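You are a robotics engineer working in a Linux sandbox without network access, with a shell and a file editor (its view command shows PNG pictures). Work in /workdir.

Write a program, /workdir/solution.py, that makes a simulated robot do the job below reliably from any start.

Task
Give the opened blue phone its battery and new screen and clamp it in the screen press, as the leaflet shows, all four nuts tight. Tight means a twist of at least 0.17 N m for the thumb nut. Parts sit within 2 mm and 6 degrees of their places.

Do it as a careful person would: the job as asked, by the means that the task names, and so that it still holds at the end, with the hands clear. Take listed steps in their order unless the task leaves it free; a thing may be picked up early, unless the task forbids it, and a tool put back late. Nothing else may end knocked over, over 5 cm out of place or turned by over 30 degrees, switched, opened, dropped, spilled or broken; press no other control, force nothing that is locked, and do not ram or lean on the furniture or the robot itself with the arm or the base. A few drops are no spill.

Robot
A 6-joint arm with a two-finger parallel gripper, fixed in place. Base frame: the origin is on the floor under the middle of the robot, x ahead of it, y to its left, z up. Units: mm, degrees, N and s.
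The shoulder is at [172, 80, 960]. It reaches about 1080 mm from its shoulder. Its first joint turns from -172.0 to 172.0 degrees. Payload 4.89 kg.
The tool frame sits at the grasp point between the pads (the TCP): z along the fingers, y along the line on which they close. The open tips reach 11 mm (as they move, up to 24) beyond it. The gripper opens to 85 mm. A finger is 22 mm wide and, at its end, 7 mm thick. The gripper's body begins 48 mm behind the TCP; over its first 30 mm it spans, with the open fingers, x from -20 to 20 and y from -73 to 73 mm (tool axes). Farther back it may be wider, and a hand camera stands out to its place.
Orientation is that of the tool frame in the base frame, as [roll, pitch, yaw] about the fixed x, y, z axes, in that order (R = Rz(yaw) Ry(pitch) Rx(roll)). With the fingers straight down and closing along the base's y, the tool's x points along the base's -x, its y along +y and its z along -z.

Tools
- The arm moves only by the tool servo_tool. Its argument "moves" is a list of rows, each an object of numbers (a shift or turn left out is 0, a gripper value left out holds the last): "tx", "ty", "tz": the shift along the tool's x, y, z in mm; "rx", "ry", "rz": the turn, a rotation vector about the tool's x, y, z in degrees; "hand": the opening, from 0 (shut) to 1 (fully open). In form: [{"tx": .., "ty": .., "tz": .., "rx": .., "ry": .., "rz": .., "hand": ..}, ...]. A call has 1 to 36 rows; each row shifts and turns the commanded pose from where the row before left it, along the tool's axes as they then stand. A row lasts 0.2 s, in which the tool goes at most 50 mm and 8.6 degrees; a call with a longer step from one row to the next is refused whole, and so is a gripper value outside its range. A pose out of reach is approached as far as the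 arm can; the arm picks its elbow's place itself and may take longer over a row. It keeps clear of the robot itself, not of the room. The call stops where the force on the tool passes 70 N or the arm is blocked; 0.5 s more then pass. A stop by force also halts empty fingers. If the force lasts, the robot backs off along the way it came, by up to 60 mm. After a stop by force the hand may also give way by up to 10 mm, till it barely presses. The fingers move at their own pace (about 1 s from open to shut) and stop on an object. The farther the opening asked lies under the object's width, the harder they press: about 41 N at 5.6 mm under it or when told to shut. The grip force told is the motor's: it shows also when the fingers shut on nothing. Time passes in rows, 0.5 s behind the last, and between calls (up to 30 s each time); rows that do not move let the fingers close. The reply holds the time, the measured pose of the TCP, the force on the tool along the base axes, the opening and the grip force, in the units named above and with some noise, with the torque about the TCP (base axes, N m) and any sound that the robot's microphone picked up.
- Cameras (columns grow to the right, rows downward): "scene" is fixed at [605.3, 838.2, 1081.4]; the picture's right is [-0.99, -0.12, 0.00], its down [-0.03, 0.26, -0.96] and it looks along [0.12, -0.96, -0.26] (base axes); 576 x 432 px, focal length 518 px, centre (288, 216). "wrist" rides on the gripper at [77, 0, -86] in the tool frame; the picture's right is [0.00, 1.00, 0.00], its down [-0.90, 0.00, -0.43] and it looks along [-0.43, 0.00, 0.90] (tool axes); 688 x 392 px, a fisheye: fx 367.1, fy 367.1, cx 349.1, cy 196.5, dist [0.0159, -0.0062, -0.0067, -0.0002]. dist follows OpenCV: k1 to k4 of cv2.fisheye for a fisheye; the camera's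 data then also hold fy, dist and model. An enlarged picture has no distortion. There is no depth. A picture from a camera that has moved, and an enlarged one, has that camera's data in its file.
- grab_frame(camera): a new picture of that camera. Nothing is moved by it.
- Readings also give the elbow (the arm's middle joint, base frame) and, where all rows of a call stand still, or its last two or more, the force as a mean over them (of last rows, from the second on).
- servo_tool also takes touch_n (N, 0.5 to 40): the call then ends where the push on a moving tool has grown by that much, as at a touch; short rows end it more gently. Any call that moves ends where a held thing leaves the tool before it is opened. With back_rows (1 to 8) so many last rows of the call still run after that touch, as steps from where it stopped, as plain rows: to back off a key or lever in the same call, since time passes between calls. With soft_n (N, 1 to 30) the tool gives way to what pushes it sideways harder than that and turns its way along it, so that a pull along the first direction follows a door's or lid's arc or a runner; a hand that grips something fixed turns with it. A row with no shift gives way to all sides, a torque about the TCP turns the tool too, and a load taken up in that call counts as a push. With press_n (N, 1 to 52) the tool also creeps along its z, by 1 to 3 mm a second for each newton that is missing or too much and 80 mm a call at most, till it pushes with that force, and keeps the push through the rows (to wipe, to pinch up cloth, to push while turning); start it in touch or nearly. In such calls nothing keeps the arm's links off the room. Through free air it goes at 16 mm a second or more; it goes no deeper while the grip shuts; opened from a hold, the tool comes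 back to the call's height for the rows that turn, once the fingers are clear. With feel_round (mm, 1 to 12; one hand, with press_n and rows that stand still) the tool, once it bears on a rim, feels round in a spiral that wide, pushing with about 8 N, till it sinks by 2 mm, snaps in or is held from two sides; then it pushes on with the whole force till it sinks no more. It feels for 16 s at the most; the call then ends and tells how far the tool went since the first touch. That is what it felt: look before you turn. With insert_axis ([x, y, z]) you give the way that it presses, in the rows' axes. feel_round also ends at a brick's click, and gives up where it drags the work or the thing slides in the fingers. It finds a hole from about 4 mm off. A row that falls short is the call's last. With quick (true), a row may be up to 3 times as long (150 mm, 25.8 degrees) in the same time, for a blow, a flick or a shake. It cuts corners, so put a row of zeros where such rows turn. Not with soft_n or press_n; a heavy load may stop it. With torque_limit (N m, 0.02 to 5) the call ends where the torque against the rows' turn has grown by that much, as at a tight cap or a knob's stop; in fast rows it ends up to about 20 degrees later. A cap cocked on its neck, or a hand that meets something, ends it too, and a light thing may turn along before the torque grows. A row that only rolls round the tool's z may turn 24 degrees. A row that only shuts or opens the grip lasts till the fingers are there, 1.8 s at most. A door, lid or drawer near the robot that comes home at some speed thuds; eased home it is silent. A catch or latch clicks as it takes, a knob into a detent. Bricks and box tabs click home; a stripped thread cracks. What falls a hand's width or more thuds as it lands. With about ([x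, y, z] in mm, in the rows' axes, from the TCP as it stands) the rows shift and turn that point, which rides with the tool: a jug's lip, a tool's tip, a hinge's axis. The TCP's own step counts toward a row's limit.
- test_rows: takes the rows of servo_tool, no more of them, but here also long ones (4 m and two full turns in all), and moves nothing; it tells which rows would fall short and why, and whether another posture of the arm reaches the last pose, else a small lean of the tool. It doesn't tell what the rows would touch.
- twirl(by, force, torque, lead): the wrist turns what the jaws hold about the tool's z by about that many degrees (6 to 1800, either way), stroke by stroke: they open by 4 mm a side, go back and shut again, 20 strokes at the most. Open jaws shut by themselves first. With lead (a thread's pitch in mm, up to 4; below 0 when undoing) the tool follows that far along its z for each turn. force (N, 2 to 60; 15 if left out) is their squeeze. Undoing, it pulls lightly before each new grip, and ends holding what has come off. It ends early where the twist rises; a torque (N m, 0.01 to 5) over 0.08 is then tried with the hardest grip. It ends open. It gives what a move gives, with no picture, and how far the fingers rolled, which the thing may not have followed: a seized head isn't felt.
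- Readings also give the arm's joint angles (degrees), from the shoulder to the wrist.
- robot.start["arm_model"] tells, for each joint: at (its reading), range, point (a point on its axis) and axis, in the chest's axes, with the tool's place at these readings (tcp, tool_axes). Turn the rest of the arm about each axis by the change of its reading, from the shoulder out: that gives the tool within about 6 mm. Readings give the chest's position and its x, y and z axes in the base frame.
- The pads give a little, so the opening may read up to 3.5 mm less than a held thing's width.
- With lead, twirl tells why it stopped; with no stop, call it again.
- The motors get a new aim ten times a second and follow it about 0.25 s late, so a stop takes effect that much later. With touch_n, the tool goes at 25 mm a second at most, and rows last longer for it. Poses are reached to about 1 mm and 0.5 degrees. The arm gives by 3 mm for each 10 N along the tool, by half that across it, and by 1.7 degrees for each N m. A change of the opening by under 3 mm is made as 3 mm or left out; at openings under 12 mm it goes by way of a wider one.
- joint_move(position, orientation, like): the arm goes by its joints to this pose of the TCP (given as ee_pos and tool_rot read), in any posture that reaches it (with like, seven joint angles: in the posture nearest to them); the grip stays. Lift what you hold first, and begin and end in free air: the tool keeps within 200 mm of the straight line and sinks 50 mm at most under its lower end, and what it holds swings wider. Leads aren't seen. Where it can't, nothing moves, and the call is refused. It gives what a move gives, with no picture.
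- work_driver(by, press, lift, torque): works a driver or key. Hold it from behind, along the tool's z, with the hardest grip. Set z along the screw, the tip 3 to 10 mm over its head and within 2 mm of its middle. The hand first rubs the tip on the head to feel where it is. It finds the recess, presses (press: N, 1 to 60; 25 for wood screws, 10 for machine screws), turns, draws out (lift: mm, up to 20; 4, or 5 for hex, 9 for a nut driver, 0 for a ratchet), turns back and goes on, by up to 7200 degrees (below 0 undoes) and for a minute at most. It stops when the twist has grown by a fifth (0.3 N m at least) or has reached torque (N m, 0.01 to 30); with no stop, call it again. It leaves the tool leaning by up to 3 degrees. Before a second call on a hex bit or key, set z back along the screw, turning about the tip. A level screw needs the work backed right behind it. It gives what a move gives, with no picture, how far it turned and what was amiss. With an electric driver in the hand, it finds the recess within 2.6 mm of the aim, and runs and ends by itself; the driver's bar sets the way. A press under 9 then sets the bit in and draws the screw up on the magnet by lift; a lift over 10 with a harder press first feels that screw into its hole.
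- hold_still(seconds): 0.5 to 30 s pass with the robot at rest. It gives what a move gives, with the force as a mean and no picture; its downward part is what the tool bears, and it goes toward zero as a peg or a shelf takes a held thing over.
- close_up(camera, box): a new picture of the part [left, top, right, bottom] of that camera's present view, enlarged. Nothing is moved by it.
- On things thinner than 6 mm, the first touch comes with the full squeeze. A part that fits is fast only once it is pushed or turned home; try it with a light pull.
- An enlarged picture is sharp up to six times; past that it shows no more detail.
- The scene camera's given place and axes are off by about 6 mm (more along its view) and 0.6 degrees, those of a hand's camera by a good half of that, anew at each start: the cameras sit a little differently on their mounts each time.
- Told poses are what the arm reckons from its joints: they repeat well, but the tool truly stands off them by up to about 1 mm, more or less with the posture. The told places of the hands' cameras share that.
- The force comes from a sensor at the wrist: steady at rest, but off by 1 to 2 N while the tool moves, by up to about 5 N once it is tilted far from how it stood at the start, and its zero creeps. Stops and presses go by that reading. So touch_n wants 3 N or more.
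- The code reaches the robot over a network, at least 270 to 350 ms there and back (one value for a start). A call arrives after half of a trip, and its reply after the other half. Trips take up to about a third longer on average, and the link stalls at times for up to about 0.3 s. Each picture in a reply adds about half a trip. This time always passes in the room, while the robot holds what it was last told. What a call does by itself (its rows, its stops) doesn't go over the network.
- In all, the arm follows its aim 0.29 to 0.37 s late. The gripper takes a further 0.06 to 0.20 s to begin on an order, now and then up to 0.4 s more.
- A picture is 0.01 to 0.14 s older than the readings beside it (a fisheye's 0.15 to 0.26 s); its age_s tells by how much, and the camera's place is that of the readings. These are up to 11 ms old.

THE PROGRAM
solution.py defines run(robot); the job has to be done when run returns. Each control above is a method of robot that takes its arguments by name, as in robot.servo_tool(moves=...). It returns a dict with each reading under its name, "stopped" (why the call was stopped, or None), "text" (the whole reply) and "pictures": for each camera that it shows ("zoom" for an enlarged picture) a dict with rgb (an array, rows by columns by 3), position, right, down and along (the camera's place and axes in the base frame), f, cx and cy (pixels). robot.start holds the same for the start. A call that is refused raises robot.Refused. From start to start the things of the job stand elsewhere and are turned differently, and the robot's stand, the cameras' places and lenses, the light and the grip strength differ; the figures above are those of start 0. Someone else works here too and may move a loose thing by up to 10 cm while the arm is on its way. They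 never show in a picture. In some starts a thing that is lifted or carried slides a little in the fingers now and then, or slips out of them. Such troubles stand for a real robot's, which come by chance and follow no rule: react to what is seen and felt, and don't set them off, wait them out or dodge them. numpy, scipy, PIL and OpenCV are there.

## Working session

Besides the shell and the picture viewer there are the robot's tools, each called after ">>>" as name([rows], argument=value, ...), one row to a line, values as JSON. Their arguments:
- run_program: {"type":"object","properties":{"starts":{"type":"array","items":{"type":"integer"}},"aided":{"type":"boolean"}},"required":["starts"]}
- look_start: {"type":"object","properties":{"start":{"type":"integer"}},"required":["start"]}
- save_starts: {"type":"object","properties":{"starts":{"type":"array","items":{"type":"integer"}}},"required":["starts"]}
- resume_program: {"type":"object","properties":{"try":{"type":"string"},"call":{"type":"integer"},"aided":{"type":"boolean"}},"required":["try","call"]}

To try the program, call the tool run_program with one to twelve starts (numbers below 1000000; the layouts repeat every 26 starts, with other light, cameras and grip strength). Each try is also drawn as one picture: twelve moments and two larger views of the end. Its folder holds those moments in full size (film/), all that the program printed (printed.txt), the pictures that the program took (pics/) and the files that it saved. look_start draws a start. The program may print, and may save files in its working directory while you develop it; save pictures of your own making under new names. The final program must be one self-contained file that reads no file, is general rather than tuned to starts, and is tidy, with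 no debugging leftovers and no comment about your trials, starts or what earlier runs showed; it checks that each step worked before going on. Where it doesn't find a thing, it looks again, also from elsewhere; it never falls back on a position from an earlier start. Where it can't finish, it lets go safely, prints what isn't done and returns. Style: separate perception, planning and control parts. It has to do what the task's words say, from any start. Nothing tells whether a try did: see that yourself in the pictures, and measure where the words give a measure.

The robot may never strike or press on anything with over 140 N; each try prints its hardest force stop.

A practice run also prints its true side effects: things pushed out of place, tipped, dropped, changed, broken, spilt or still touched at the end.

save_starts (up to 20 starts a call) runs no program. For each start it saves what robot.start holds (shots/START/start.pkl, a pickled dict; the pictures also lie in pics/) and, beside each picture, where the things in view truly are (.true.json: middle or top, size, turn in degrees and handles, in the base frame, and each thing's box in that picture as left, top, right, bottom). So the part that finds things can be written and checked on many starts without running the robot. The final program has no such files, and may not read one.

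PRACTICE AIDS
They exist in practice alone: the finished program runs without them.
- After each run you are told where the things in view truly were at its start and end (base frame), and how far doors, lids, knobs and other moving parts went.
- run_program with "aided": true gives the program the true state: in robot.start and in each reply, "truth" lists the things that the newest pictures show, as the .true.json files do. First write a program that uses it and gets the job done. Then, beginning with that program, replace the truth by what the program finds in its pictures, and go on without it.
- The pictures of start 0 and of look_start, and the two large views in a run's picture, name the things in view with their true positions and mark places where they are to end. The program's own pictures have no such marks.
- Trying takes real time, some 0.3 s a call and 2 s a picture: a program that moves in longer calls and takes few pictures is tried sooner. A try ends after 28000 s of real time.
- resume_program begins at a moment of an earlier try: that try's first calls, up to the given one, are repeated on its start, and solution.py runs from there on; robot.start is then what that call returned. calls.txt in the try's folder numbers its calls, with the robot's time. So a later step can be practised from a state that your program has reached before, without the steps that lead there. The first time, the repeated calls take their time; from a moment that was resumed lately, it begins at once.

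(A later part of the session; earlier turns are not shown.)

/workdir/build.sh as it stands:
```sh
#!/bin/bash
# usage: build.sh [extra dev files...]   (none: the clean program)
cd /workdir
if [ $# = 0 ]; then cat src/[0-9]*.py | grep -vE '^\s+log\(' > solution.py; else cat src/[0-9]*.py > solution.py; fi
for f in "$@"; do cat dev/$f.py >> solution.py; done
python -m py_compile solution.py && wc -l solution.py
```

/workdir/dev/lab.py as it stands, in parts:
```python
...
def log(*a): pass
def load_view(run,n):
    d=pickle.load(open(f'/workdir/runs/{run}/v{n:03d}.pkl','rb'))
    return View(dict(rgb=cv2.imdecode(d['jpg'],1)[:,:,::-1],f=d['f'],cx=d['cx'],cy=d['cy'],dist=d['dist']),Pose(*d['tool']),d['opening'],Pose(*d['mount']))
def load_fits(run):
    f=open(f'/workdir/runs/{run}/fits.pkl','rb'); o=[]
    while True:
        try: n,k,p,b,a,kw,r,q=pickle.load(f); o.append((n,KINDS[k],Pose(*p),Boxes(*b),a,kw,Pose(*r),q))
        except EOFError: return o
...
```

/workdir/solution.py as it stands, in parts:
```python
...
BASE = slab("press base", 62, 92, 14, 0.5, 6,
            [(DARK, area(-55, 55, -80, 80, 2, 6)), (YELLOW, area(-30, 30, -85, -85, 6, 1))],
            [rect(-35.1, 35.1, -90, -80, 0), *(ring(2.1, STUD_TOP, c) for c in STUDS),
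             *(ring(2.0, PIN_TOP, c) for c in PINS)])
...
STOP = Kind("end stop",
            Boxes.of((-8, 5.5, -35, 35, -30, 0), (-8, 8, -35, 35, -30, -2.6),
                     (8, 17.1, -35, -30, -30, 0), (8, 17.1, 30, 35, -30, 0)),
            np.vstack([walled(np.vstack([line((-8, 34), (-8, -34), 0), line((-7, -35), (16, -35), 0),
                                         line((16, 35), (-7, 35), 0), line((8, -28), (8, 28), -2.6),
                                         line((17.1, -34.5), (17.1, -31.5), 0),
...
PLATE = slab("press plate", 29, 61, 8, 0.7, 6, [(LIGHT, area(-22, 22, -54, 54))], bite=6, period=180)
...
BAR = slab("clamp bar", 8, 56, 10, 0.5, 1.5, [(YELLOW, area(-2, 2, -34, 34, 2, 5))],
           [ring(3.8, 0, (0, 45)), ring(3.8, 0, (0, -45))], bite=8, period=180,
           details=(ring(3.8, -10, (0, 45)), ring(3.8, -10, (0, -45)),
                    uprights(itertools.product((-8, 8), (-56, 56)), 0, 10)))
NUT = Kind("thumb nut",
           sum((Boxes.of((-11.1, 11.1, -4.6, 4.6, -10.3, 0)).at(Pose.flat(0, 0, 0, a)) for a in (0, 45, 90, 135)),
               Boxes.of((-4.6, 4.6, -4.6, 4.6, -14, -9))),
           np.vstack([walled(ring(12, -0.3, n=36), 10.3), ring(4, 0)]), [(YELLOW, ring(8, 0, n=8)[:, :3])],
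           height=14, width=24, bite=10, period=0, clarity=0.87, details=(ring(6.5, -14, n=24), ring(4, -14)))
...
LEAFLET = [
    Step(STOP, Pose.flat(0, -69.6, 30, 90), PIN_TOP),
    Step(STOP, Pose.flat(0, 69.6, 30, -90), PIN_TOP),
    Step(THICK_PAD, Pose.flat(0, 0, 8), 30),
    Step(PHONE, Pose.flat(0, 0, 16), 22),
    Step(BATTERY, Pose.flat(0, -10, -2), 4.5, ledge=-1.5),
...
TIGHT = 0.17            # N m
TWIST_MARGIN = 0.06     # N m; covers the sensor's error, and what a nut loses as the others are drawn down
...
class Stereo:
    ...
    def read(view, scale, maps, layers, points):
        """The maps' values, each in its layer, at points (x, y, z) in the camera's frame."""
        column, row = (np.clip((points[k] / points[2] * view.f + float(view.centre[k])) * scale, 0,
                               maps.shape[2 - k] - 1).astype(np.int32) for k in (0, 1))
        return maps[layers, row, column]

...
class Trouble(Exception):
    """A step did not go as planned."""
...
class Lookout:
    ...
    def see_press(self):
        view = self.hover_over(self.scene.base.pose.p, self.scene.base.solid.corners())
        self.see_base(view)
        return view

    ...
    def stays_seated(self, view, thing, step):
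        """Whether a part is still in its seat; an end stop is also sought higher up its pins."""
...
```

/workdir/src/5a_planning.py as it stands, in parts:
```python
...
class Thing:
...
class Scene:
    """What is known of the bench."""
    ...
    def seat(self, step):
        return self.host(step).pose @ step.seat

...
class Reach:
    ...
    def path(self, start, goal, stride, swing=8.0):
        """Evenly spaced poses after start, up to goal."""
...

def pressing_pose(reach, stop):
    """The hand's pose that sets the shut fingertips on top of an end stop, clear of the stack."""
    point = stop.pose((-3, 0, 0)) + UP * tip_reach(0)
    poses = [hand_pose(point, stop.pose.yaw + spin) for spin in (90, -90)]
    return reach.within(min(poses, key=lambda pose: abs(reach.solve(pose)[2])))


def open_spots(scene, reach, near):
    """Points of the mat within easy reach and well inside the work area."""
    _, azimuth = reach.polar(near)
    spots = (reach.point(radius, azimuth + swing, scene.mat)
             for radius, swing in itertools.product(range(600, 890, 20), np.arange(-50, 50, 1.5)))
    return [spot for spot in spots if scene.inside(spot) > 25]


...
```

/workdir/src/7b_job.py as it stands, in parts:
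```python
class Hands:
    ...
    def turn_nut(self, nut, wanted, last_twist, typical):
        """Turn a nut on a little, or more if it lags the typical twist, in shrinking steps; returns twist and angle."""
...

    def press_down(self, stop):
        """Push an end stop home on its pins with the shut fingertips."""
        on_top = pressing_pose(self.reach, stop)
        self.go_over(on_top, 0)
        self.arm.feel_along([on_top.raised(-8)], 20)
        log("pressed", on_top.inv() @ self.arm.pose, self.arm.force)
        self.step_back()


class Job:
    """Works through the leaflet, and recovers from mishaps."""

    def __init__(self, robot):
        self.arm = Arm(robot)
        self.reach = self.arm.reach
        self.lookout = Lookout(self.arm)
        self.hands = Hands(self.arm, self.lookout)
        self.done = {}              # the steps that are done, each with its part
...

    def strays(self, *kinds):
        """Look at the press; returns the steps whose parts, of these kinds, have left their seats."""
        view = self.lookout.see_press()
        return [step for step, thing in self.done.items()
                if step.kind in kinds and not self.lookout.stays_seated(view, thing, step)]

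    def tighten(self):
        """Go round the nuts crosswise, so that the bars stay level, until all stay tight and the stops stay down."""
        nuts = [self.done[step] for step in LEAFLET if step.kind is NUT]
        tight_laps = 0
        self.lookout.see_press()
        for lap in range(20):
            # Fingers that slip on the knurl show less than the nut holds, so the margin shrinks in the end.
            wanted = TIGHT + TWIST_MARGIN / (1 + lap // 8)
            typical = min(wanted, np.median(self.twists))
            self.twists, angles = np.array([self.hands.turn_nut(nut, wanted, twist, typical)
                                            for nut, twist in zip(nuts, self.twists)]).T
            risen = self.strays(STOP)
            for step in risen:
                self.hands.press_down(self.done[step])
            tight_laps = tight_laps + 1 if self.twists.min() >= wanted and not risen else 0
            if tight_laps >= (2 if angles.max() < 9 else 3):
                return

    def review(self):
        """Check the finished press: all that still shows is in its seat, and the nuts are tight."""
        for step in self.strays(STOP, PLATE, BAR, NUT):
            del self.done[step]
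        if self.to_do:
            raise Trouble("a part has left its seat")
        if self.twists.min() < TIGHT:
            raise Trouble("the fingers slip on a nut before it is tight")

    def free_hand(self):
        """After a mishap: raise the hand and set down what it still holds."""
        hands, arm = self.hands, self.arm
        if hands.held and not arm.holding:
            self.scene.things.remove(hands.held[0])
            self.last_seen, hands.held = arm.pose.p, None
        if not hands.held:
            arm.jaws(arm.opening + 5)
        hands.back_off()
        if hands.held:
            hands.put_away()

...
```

```bash
cd /workdir; grep -E "LAP|AFTER|pressed|stays|\] turned|TROUBLE" runs/037_start91/log.txt | cut -c1-220
```

```text
[1363s] turned 33.0 0.05 29.1
[1375s] turned 34.67 0.03 30.3
[1386s] turned 36.0 0.16 30.1
[1398s] turned 34.67 0.03 29.7
[1404s] stays end stop <0.07 0.74 7.48 r -0.0 0.3 yaw -0.10> 0.51
[1404s] stays end stop <0.04 -0.01 4.20 r -0.1 -0.1 yaw -0.10> 0.32
[1404s] LAP [0.05 0.03 0.16 0.03] 2 [([866.0, -244.0, 778.0], 5), ([747.0, -188.0, 783.0], 3)] <806.79 -215.16 755.87 r 0.0 0.0 yaw 65.74> 09:14:20
[1414s] pressed <0.40 0.94 -5.23 r -0.0 0.2 yaw 0.04> [-1.2  0.4  0.1]
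[1423s] AFTER [([866.0, -243.0, 773.0], 2), ([743.0, -187.0, 785.0], 20)]
[1434s] pressed <0.27 0.52 3.22 r -0.2 0.0 yaw -0.39> [-3.2  1.   7.9]
[1444s] AFTER [([866.0, -243.0, 772.0], 2), ([691.0, -164.0, 757.0], 180)]
[1456s] turned 45.0 0.08 29.9
[1469s] turned 50.0 0.03 29.8
[1489s] turned 35.67 0.19 29.6
[1503s] turned 46.67 0.05 30.1
[1508s] stays end stop <-0.09 0.44 2.57 r -0.3 -0.2 yaw -0.06> 0.69
[1508s] stays end stop <-0.11 0.04 5.28 r -0.0 -0.0 yaw -0.10> 0.07
[1508s] LAP [0.08 0.03 0.19 0.05] 2 [([860.0, -246.0, 773.0], 5), ([691.0, -164.0, 757.0], 180)] <801.90 -215.72 755.68 r 0.0 0.0 yaw 63.99> 09:22:52
[1520s] pressed <-0.33 0.78 -1.52 r -0.4 -0.1 yaw -0.01> [-2.5 -0.8 13.9]
[1529s] AFTER [([861.0, -246.0, 773.0], 6), ([691.0, -164.0, 757.0], 180)]
[1540s] pressed <0.12 0.04 5.41 r 0.0 0.0 yaw 0.03> [-1.9  0.9  0.3]
[1550s] AFTER [([861.0, -246.0, 774.0], 8), ([691.0, -164.0, 757.0], 180)]
[1562s] turned 35.83 0.1 30.0
[1576s] turned 50.0 0.13 29.6
[1598s] turned 36.0 0.06 29.6
[1613s] turned 45.0 0.05 30.2
[1618s] stays end stop <-0.06 0.04 6.29 r 0.7 0.5 yaw 0.38> 0.6
[1618s] stays end stop <-0.09 0.07 10.07 r 0.0 -0.0 yaw 0.00> 0.09
[1618s] LAP [0.1  0.13 0.06 0.05] 2 [([857.0, -247.0, 775.0], 9), ([691.0, -164.0, 757.0], 180)] <797.58 -215.82 755.72 r 0.0 0.0 yaw 63.22> 09:29:05
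[1629s] pressed <0.41 -2.00 -3.78 r 0.4 0.3 yaw -0.28> [ 0.2 -1.9 19.6]
[1638s] AFTER [([857.0, -246.0, 774.0], 9), ([691.0, -164.0, 757.0], 180)]
[1649s] pressed <-0.20 0.02 6.90 r 0.1 -0.1 yaw -0.18> [-0.5  0.2  0.1]
[1658s] AFTER [([857.0, -246.0, 774.0], 9), ([691.0, -164.0, 757.0], 180)]
[1671s] turned 43.33 0.15 30.1
[1686s] turned 33.33 0.09 29.3
[1700s] turned 40.0 0.09 29.6
[1713s] turned 45.0 0.06 29.7
[1718s] stays end stop <-0.11 -0.07 5.21 r 0.6 -0.1 yaw 0.32> 0.61
[1718s] stays end stop <-0.02 -0.04 11.67 r -0.0 -0.0 yaw -0.13> 0.09
[1718s] LAP [0.15 0.09 0.09 0.06] 2 [([854.0, -247.0, 774.0], 8), ([691.0, -164.0, 757.0], 180)] <795.79 -215.73 755.75 r 0.0 0.0 yaw 62.25> 09:33:32
[1729s] pressed <-0.26 -0.84 -3.15 r -0.0 0.1 yaw 0.25> [-1.5  0.8  4.2]
[1737s] AFTER [([854.0, -247.0, 774.0], 9), ([691.0, -164.0, 757.0], 180)]
[1748s] pressed <0.41 1.04 7.24 r 0.0 0.1 yaw -0.06> [-1.1  0.2  0.3]
[1757s] AFTER [([854.0, -247.0, 774.0], 9), ([691.0, -164.0, 757.0], 180)]
[1772s] turned 33.33 0.12 29.8
[1787s] turned 35.0 0.03 29.5
[1800s] turned 34.17 0.1 29.7
[1815s] turned 56.67 0.06 29.9
[1820s] stays end stop <0.01 -0.02 5.88 r -1.0 0.1 yaw -0.60> 0.34
[1820s] stays end stop <-0.01 -0.15 6.69 r -0.0 0.0 yaw -0.01> 0.09
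[1820s] LAP [0.12 0.03 0.1  0.06] 2 [([852.0, -251.0, 780.0], 16), ([691.0, -164.0, 757.0], 180)] <792.72 -216.22 755.82 r 0.0 0.0 yaw 60.90> 09:38:38
[1830s] pressed <-0.23 -0.15 -7.28 r 0.1 -0.4 yaw -0.20> [-3.   0.6  2.2]
[1838s] AFTER [([852.0, -251.0, 780.0], 15), ([691.0, -164.0, 757.0], 180)]
[1849s] pressed <-0.08 0.34 6.78 r -0.2 0.1 yaw 0.11> [-2.6  1.4  1.9]
[1858s] AFTER [([852.0, -252.0, 780.0], 17), ([691.0, -164.0, 757.0], 180)]
[1870s] turned 27.5 0.27 29.6
[1884s] turned 66.67 0.07 30.3
[1901s] turned 37.5 0.15 29.6
[1915s] turned 42.5 0.1 29.6
[1920s] stays end stop <0.02 -0.01 10.96 r -0.0 0.1 yaw -0.01> 0.29
[1920s] stays end stop <-0.09 -0.08 -0.19 r 0.0 0.2 yaw -0.15> 0.13
[1920s] LAP [0.27 0.07 0.15 0.1 ] 2 [([897.0, -277.0, 757.0], 180), ([691.0, -164.0, 757.0], 180)] <785.18 -216.56 755.78 r 0.0 0.0 yaw 58.89> 09:44:33
[1930s] pressed <-0.14 -0.10 3.28 r -0.1 0.0 yaw -0.11> [-2.8  0.6  8.6]
[1940s] AFTER [([897.0, -277.0, 757.0], 180), ([691.0, -164.0, 757.0], 180)]
[1950s] pressed <-0.30 -0.14 7.74 r 0.1 0.3 yaw 0.20> [-1.   0.   0.4]
[1959s] AFTER [([897.0, -277.0, 757.0], 180), ([691.0, -164.0, 757.0], 180)]
[1979s] turned 36.0 0.12 29.8
[1995s] turned 64.17 0.08 29.6
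[2013s] turned 33.33 0.2 29.4
[2030s] turned 54.17 0.09 30.3
[2035s] stays end stop <0.01 -0.06 2.28 r -1.7 0.1 yaw -0.90> 0.4
[2035s] stays end stop <-0.14 0.03 7.98 r -0.0 0.0 yaw -0.18> 0.08
[2035s] LAP [0.12 0.08 0.2  0.09] 2 [([897.0, -277.0, 757.0], 180), ([690.0, -163.0, 757.0], 180)] <782.92 -217.17 755.91 r 0.0 0.0 yaw 58.58> 09:49:15
[2046s] pressed <0.57 0.20 3.21 r -0.1 0.1 yaw -0.02> [-2.7  1.   8.7]
[2055s] AFTER [([897.0, -277.0, 757.0], 180), ([690.0, -163.0, 757.0], 180)]
[2066s] pressed <0.15 0.21 7.16 r 0.1 -0.1 yaw 0.13> [-0.9  0.1  0.1]
[2075s] AFTER [([897.0, -277.0, 757.0], 180), ([690.0, -163.0, 757.0], 180)]
[2088s] turned 33.33 0.16 30.2
[2102s] turned 50.0 0.1 29.5
[2124s] turned 36.0 0.16 29.6
[2138s] turned 46.67 0.07 29.0
[2144s] stays end stop <-0.01 -0.02 4.79 r -0.8 0.0 yaw -0.38> 0.32
[2144s] stays end stop <0.04 0.02 0.45 r -0.1 0.0 yaw 0.04> 0.16
[2144s] LAP [0.16 0.1  0.16 0.07] 2 [([897.0, -277.0, 757.0], 180), ([688.0, -160.0, 757.0], 180)] <778.65 -218.79 755.61 r 0.0 0.0 yaw 56.95> 09:53:42
```

View /workdir/runs/037_start91/film.png

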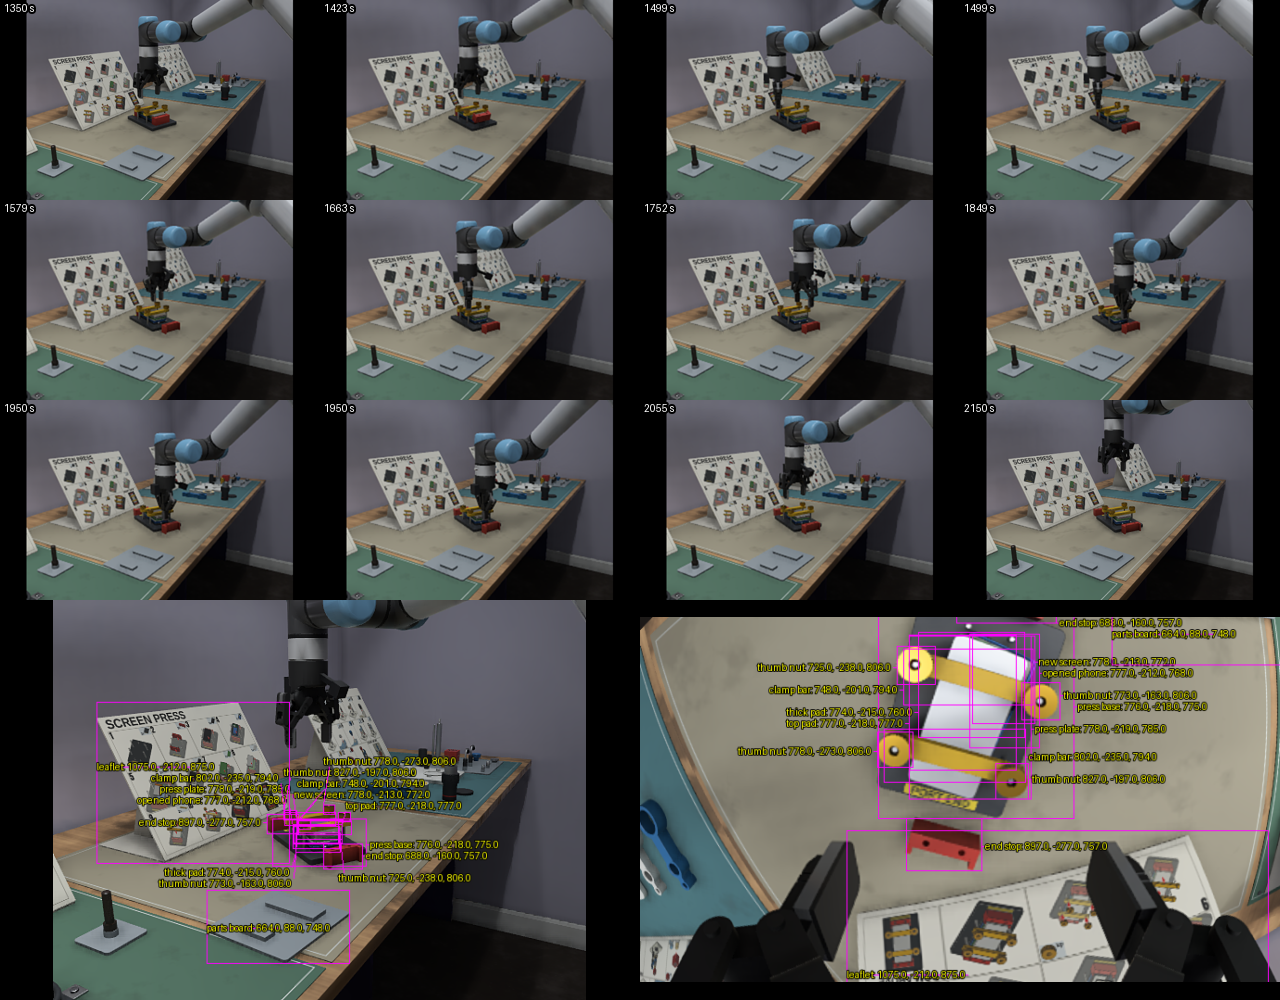

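```bash
cd /workdir && python - <<'E'
import sys; sys.path.insert(0,'dev')
from ed import sub
s=open('src/5a_planning.py').read()
a=s.index('def pressing_pose'); b=s.index('def open_spots'); open('src/5a_planning.py','w').write(s[:a]+s[b:])
s=open('src/7b_job.py').read()
a=s.index('\n    def press_down'); b=s.index('class Job:'); s=s[:a]+'\n\n'+s[b:]
a=s.index('    def strays('); b=s.index('    def free_hand')
s=s[:a]+'''    def tighten(self):
        """Go round the nuts crosswise, so that the bars stay level, until all stay tight."""
        nuts, tight_laps = [self.done[step] for step in LEAFLET if step.kind is NUT], 0
        for lap in range(20):
            # Fingers that slip on the knurl show less than the nut holds, so the margin shrinks in the end.
            wanted = TIGHT + TWIST_MARGIN / (1 + lap // 8)
            typical = min(wanted, np.median(self.twists))
            self.lookout.see_press()
            self.twists, angles = np.array([self.hands.turn_nut(nut, wanted, twist, typical)
                                            for nut, twist in zip(nuts, self.twists)]).T
            tight_laps = tight_laps + 1 if self.twists.min() >= wanted else 0
            if tight_laps >= (2 if angles.max() < 9 else 3):
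                return

    def review(self):
        """Check the finished press: the parts that still show are in their seats, and the nuts are tight."""
        view = self.lookout.see_press()
        self.done = {step: thing for step, thing in self.done.items()
                     if step.kind not in (STOP, PLATE, BAR, NUT) or self.lookout.stays_seated(view, thing, step)}
        if self.to_do:
            raise Trouble("a part has left its seat")
        if self.twists.min() < TIGHT:
            raise Trouble("the fingers slip on a nut before it is tight")

'''+s[b:]
open('src/7b_job.py','w').write(s)
E
./build.sh && diff <(cat src_v29/[0-9]*.py | grep -vE '^\s+log\(') solution.py; python dev/names.py 2>&1 | tail; awk 'length>120' solution.py | wc -l
cat > /tmp/r.py <<'E'
exec(open('/workdir/dev/lab.py').read())
class L(Lookout):
    def __init__(s,sc,v): s.scene=sc; s.v=v
    def hover_over(s,*a): return s.v
def check(run,n,basepose):
    v=load_view(run,n); sc=Scene(basepose); j=Job.__new__(Job); j.done={}; j.twists=np.full(4,.2); j.lookout=L(sc,v)
    for step in LEAFLET: t=Thing(step.kind, sc.seat(step), True); sc.things.append(t); j.done[step]=t
    try: j.review(); return 'ok'
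    except Trouble as e: return [s.kind.name for s in j.to_do]
for run in sorted(os.listdir('/workdir/runs')):
    f=f'/workdir/runs/{run}/log.txt'
    if run[:3] in('024','028','036','037') and os.path.exists(f) and '] turned' in open(f).read():
        F=[x for x in load_fits(run) if x[1] is BASE]
        print(run,[check(run,x[0],x[6]) for x in (F[::4] if run[:3]>'035' else F[-3:])])
E
python /tmp/r.py
```

```text
2290 solution.py
1777a1778,1786
>     def stays_seated(self, view, thing, step):
>         """Whether a part is still in its seat; an end stop is also sought higher up its pins."""
>         seat, others = self.scene.nearest_seat(step, thing.pose), self.scene.solids(thing)
>         if thing.kind is STOP:
>             pose, quality = fit(view, STOP, seat.raised(5), others, (0.6, 0.6, 4, 1.5, 1.5, 1), (0, 0, 7, 0, 0, 0))
>         else:
>             pose, quality = fit(view, thing.kind, seat, others, (1, 1, 1.5, 1, 1, 1))
>         return quality >= SEEN and self.scene.sits(step, pose)
> 
2062,2076d2070
<     def tighten(self):
<         """Go round the nuts crosswise, so that the bars stay level, until all stay tight; returns their twists."""
<         nuts = [thing for thing in self.scene.fitted if thing.kind is NUT]
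<         twists, tight_laps = np.zeros(len(nuts)), 0
<         for lap in range(20):
<             # Fingers that slip on the knurl show less than the nut holds, so the margin shrinks in the end.
<             wanted = TIGHT + TWIST_MARGIN / (1 + lap // 8)
<             self.lookout.see_press()
<             twists, angles = np.array([self.turn_nut(nut, wanted, twist, min(wanted, np.median(twists)))
<                                        for nut, twist in zip(nuts, twists)]).T
<             tight_laps = tight_laps + 1 if twists.min() >= wanted else 0
<             if tight_laps >= (2 if angles.max() < 9 else 3):
<                 break
<         return list(twists)
< 
2090a2085
>         self.twists = np.zeros(len(STUDS))      # what each nut took when it was last turned
2205a2201,2224
>     def tighten(self):
>         """Go round the nuts crosswise, so that the bars stay level, until all stay tight."""
>         nuts, tight_laps = [self.done[step] for step in LEAFLET if step.kind is NUT], 0
>         for lap in range(20):
>             # Fingers that slip on the knurl show less than the nut holds, so the margin shrinks in the end.
>             wanted = TIGHT + TWIST_MARGIN / (1 + lap // 8)
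>             typical = min(wanted, np.median(self.twists))
>             self.lookout.see_press()
>             self.twists, angles = np.array([self.hands.turn_nut(nut, wanted, twist, typical)
>                                             for nut, twist in zip(nuts, self.twists)]).T
>             tight_laps = tight_laps + 1 if self.twists.min() >= wanted else 0
>             if tight_laps >= (2 if angles.max() < 9 else 3):
>                 return
> 
>     def review(self):
>         """Check the finished press: the parts that still show are in their seats, and the nuts are tight."""
>         view = self.lookout.see_press()
>         self.done = {step: thing for step, thing in self.done.items()
>                      if step.kind not in (STOP, PLATE, BAR, NUT) or self.lookout.stays_seated(view, thing, step)}
>         if self.to_do:
>             raise Trouble("a part has left its seat")
>         if self.twists.min() < TIGHT:
>             raise Trouble("the fingers slip on a nut before it is tight")
> 
2219c2238
<         """Put the parts in and tighten the nuts; returns the least of their twists."""
---
>         """Put the parts in and tighten the nuts."""
2230c2249
<                     return min(self.hands.tighten())
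---
>                     return self.tighten()
2259,2262c2278,2280
<             twist = self.work()
<             if twist < TIGHT:
<                 raise Trouble("the fingers slip on a nut before it is tight")
<             print(f"The phone is clamped in the press, with at least {twist:.2f} N m on each nut.")
---
>             self.work()
>             self.review()
>             print(f"The phone is clamped in the press, with at least {self.twists.min():.2f} N m on each nut.")
2264,2265c2282,2284
<             to_do = [f"putting in the {step.kind.name}" for step in self.to_do] + ["tightening the nuts"]
<             print(f"Stopped because {trouble}. Not done: {', '.join(to_do)}.")
---
>             to_do = [f"putting in the {step.kind.name}" for step in self.to_do]
>             to_do += ["tightening the nuts"] if self.twists.min() < TIGHT else []
>             print(f"Stopped because {trouble}. Not done: {', '.join(to_do) or 'the last check'}.")
undefined self in top
undefined but in top
attr? STRIDE
attr? max
0
024_start32 ['ok', 'ok', 'ok']
024_start33 ['ok', 'ok', 'ok']
024_start34 ['ok', 'ok', 'ok']
024_start37 ['ok', 'ok', 'ok']
024_start40 ['ok', 'ok', 'ok']
024_start43 ['ok', 'ok', 'ok']
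024_start47 ['ok', 'ok', 'ok']
024_start48 ['ok', 'ok', 'ok']
028_start52 ['ok', 'ok', 'ok']
028_start53 ['ok', 'ok', 'ok']
028_start54 ['ok', 'ok', 'ok']
028_start55 ['ok', 'ok', 'ok']
028_start56 ['ok', 'ok', 'ok']
028_start57 ['ok', 'ok', 'ok']
028_start58 ['ok', 'ok', 'ok']
028_start59 ['ok', 'ok', 'ok']
028_start60 ['ok', 'ok', 'ok']
028_start61 ['ok', 'ok', 'ok']
028_start62 ['ok', 'ok', 'ok']
028_start63 ['ok', 'ok', 'ok']
036_start91 ['ok', ['end stop', 'end stop'], ['end stop', 'end stop'], ['end stop', 'end stop'], ['end stop', 'end stop'], ['end stop', 'end stop']]
037_start91 ['ok', ['end stop', 'end stop'], ['end stop', 'end stop'], ['end stop', 'end stop'], ['end stop', 'end stop'], ['end stop', 'end stop', 'press plate']]
```

```bash
cd /workdir && rm -rf src_v30 && cp -r src src_v30 && ./build.sh && md5sum solution.py && grep -nE "log\(|DBG|truth|open\(" solution.py | grep -v "np.log"
```

```text
2290 solution.py
0543a3894cb48625d08ec6348d1fddae  solution.py
221:# A colour is a range each of log(red / green), log(blue / green) and log brightness against the mat's.
```

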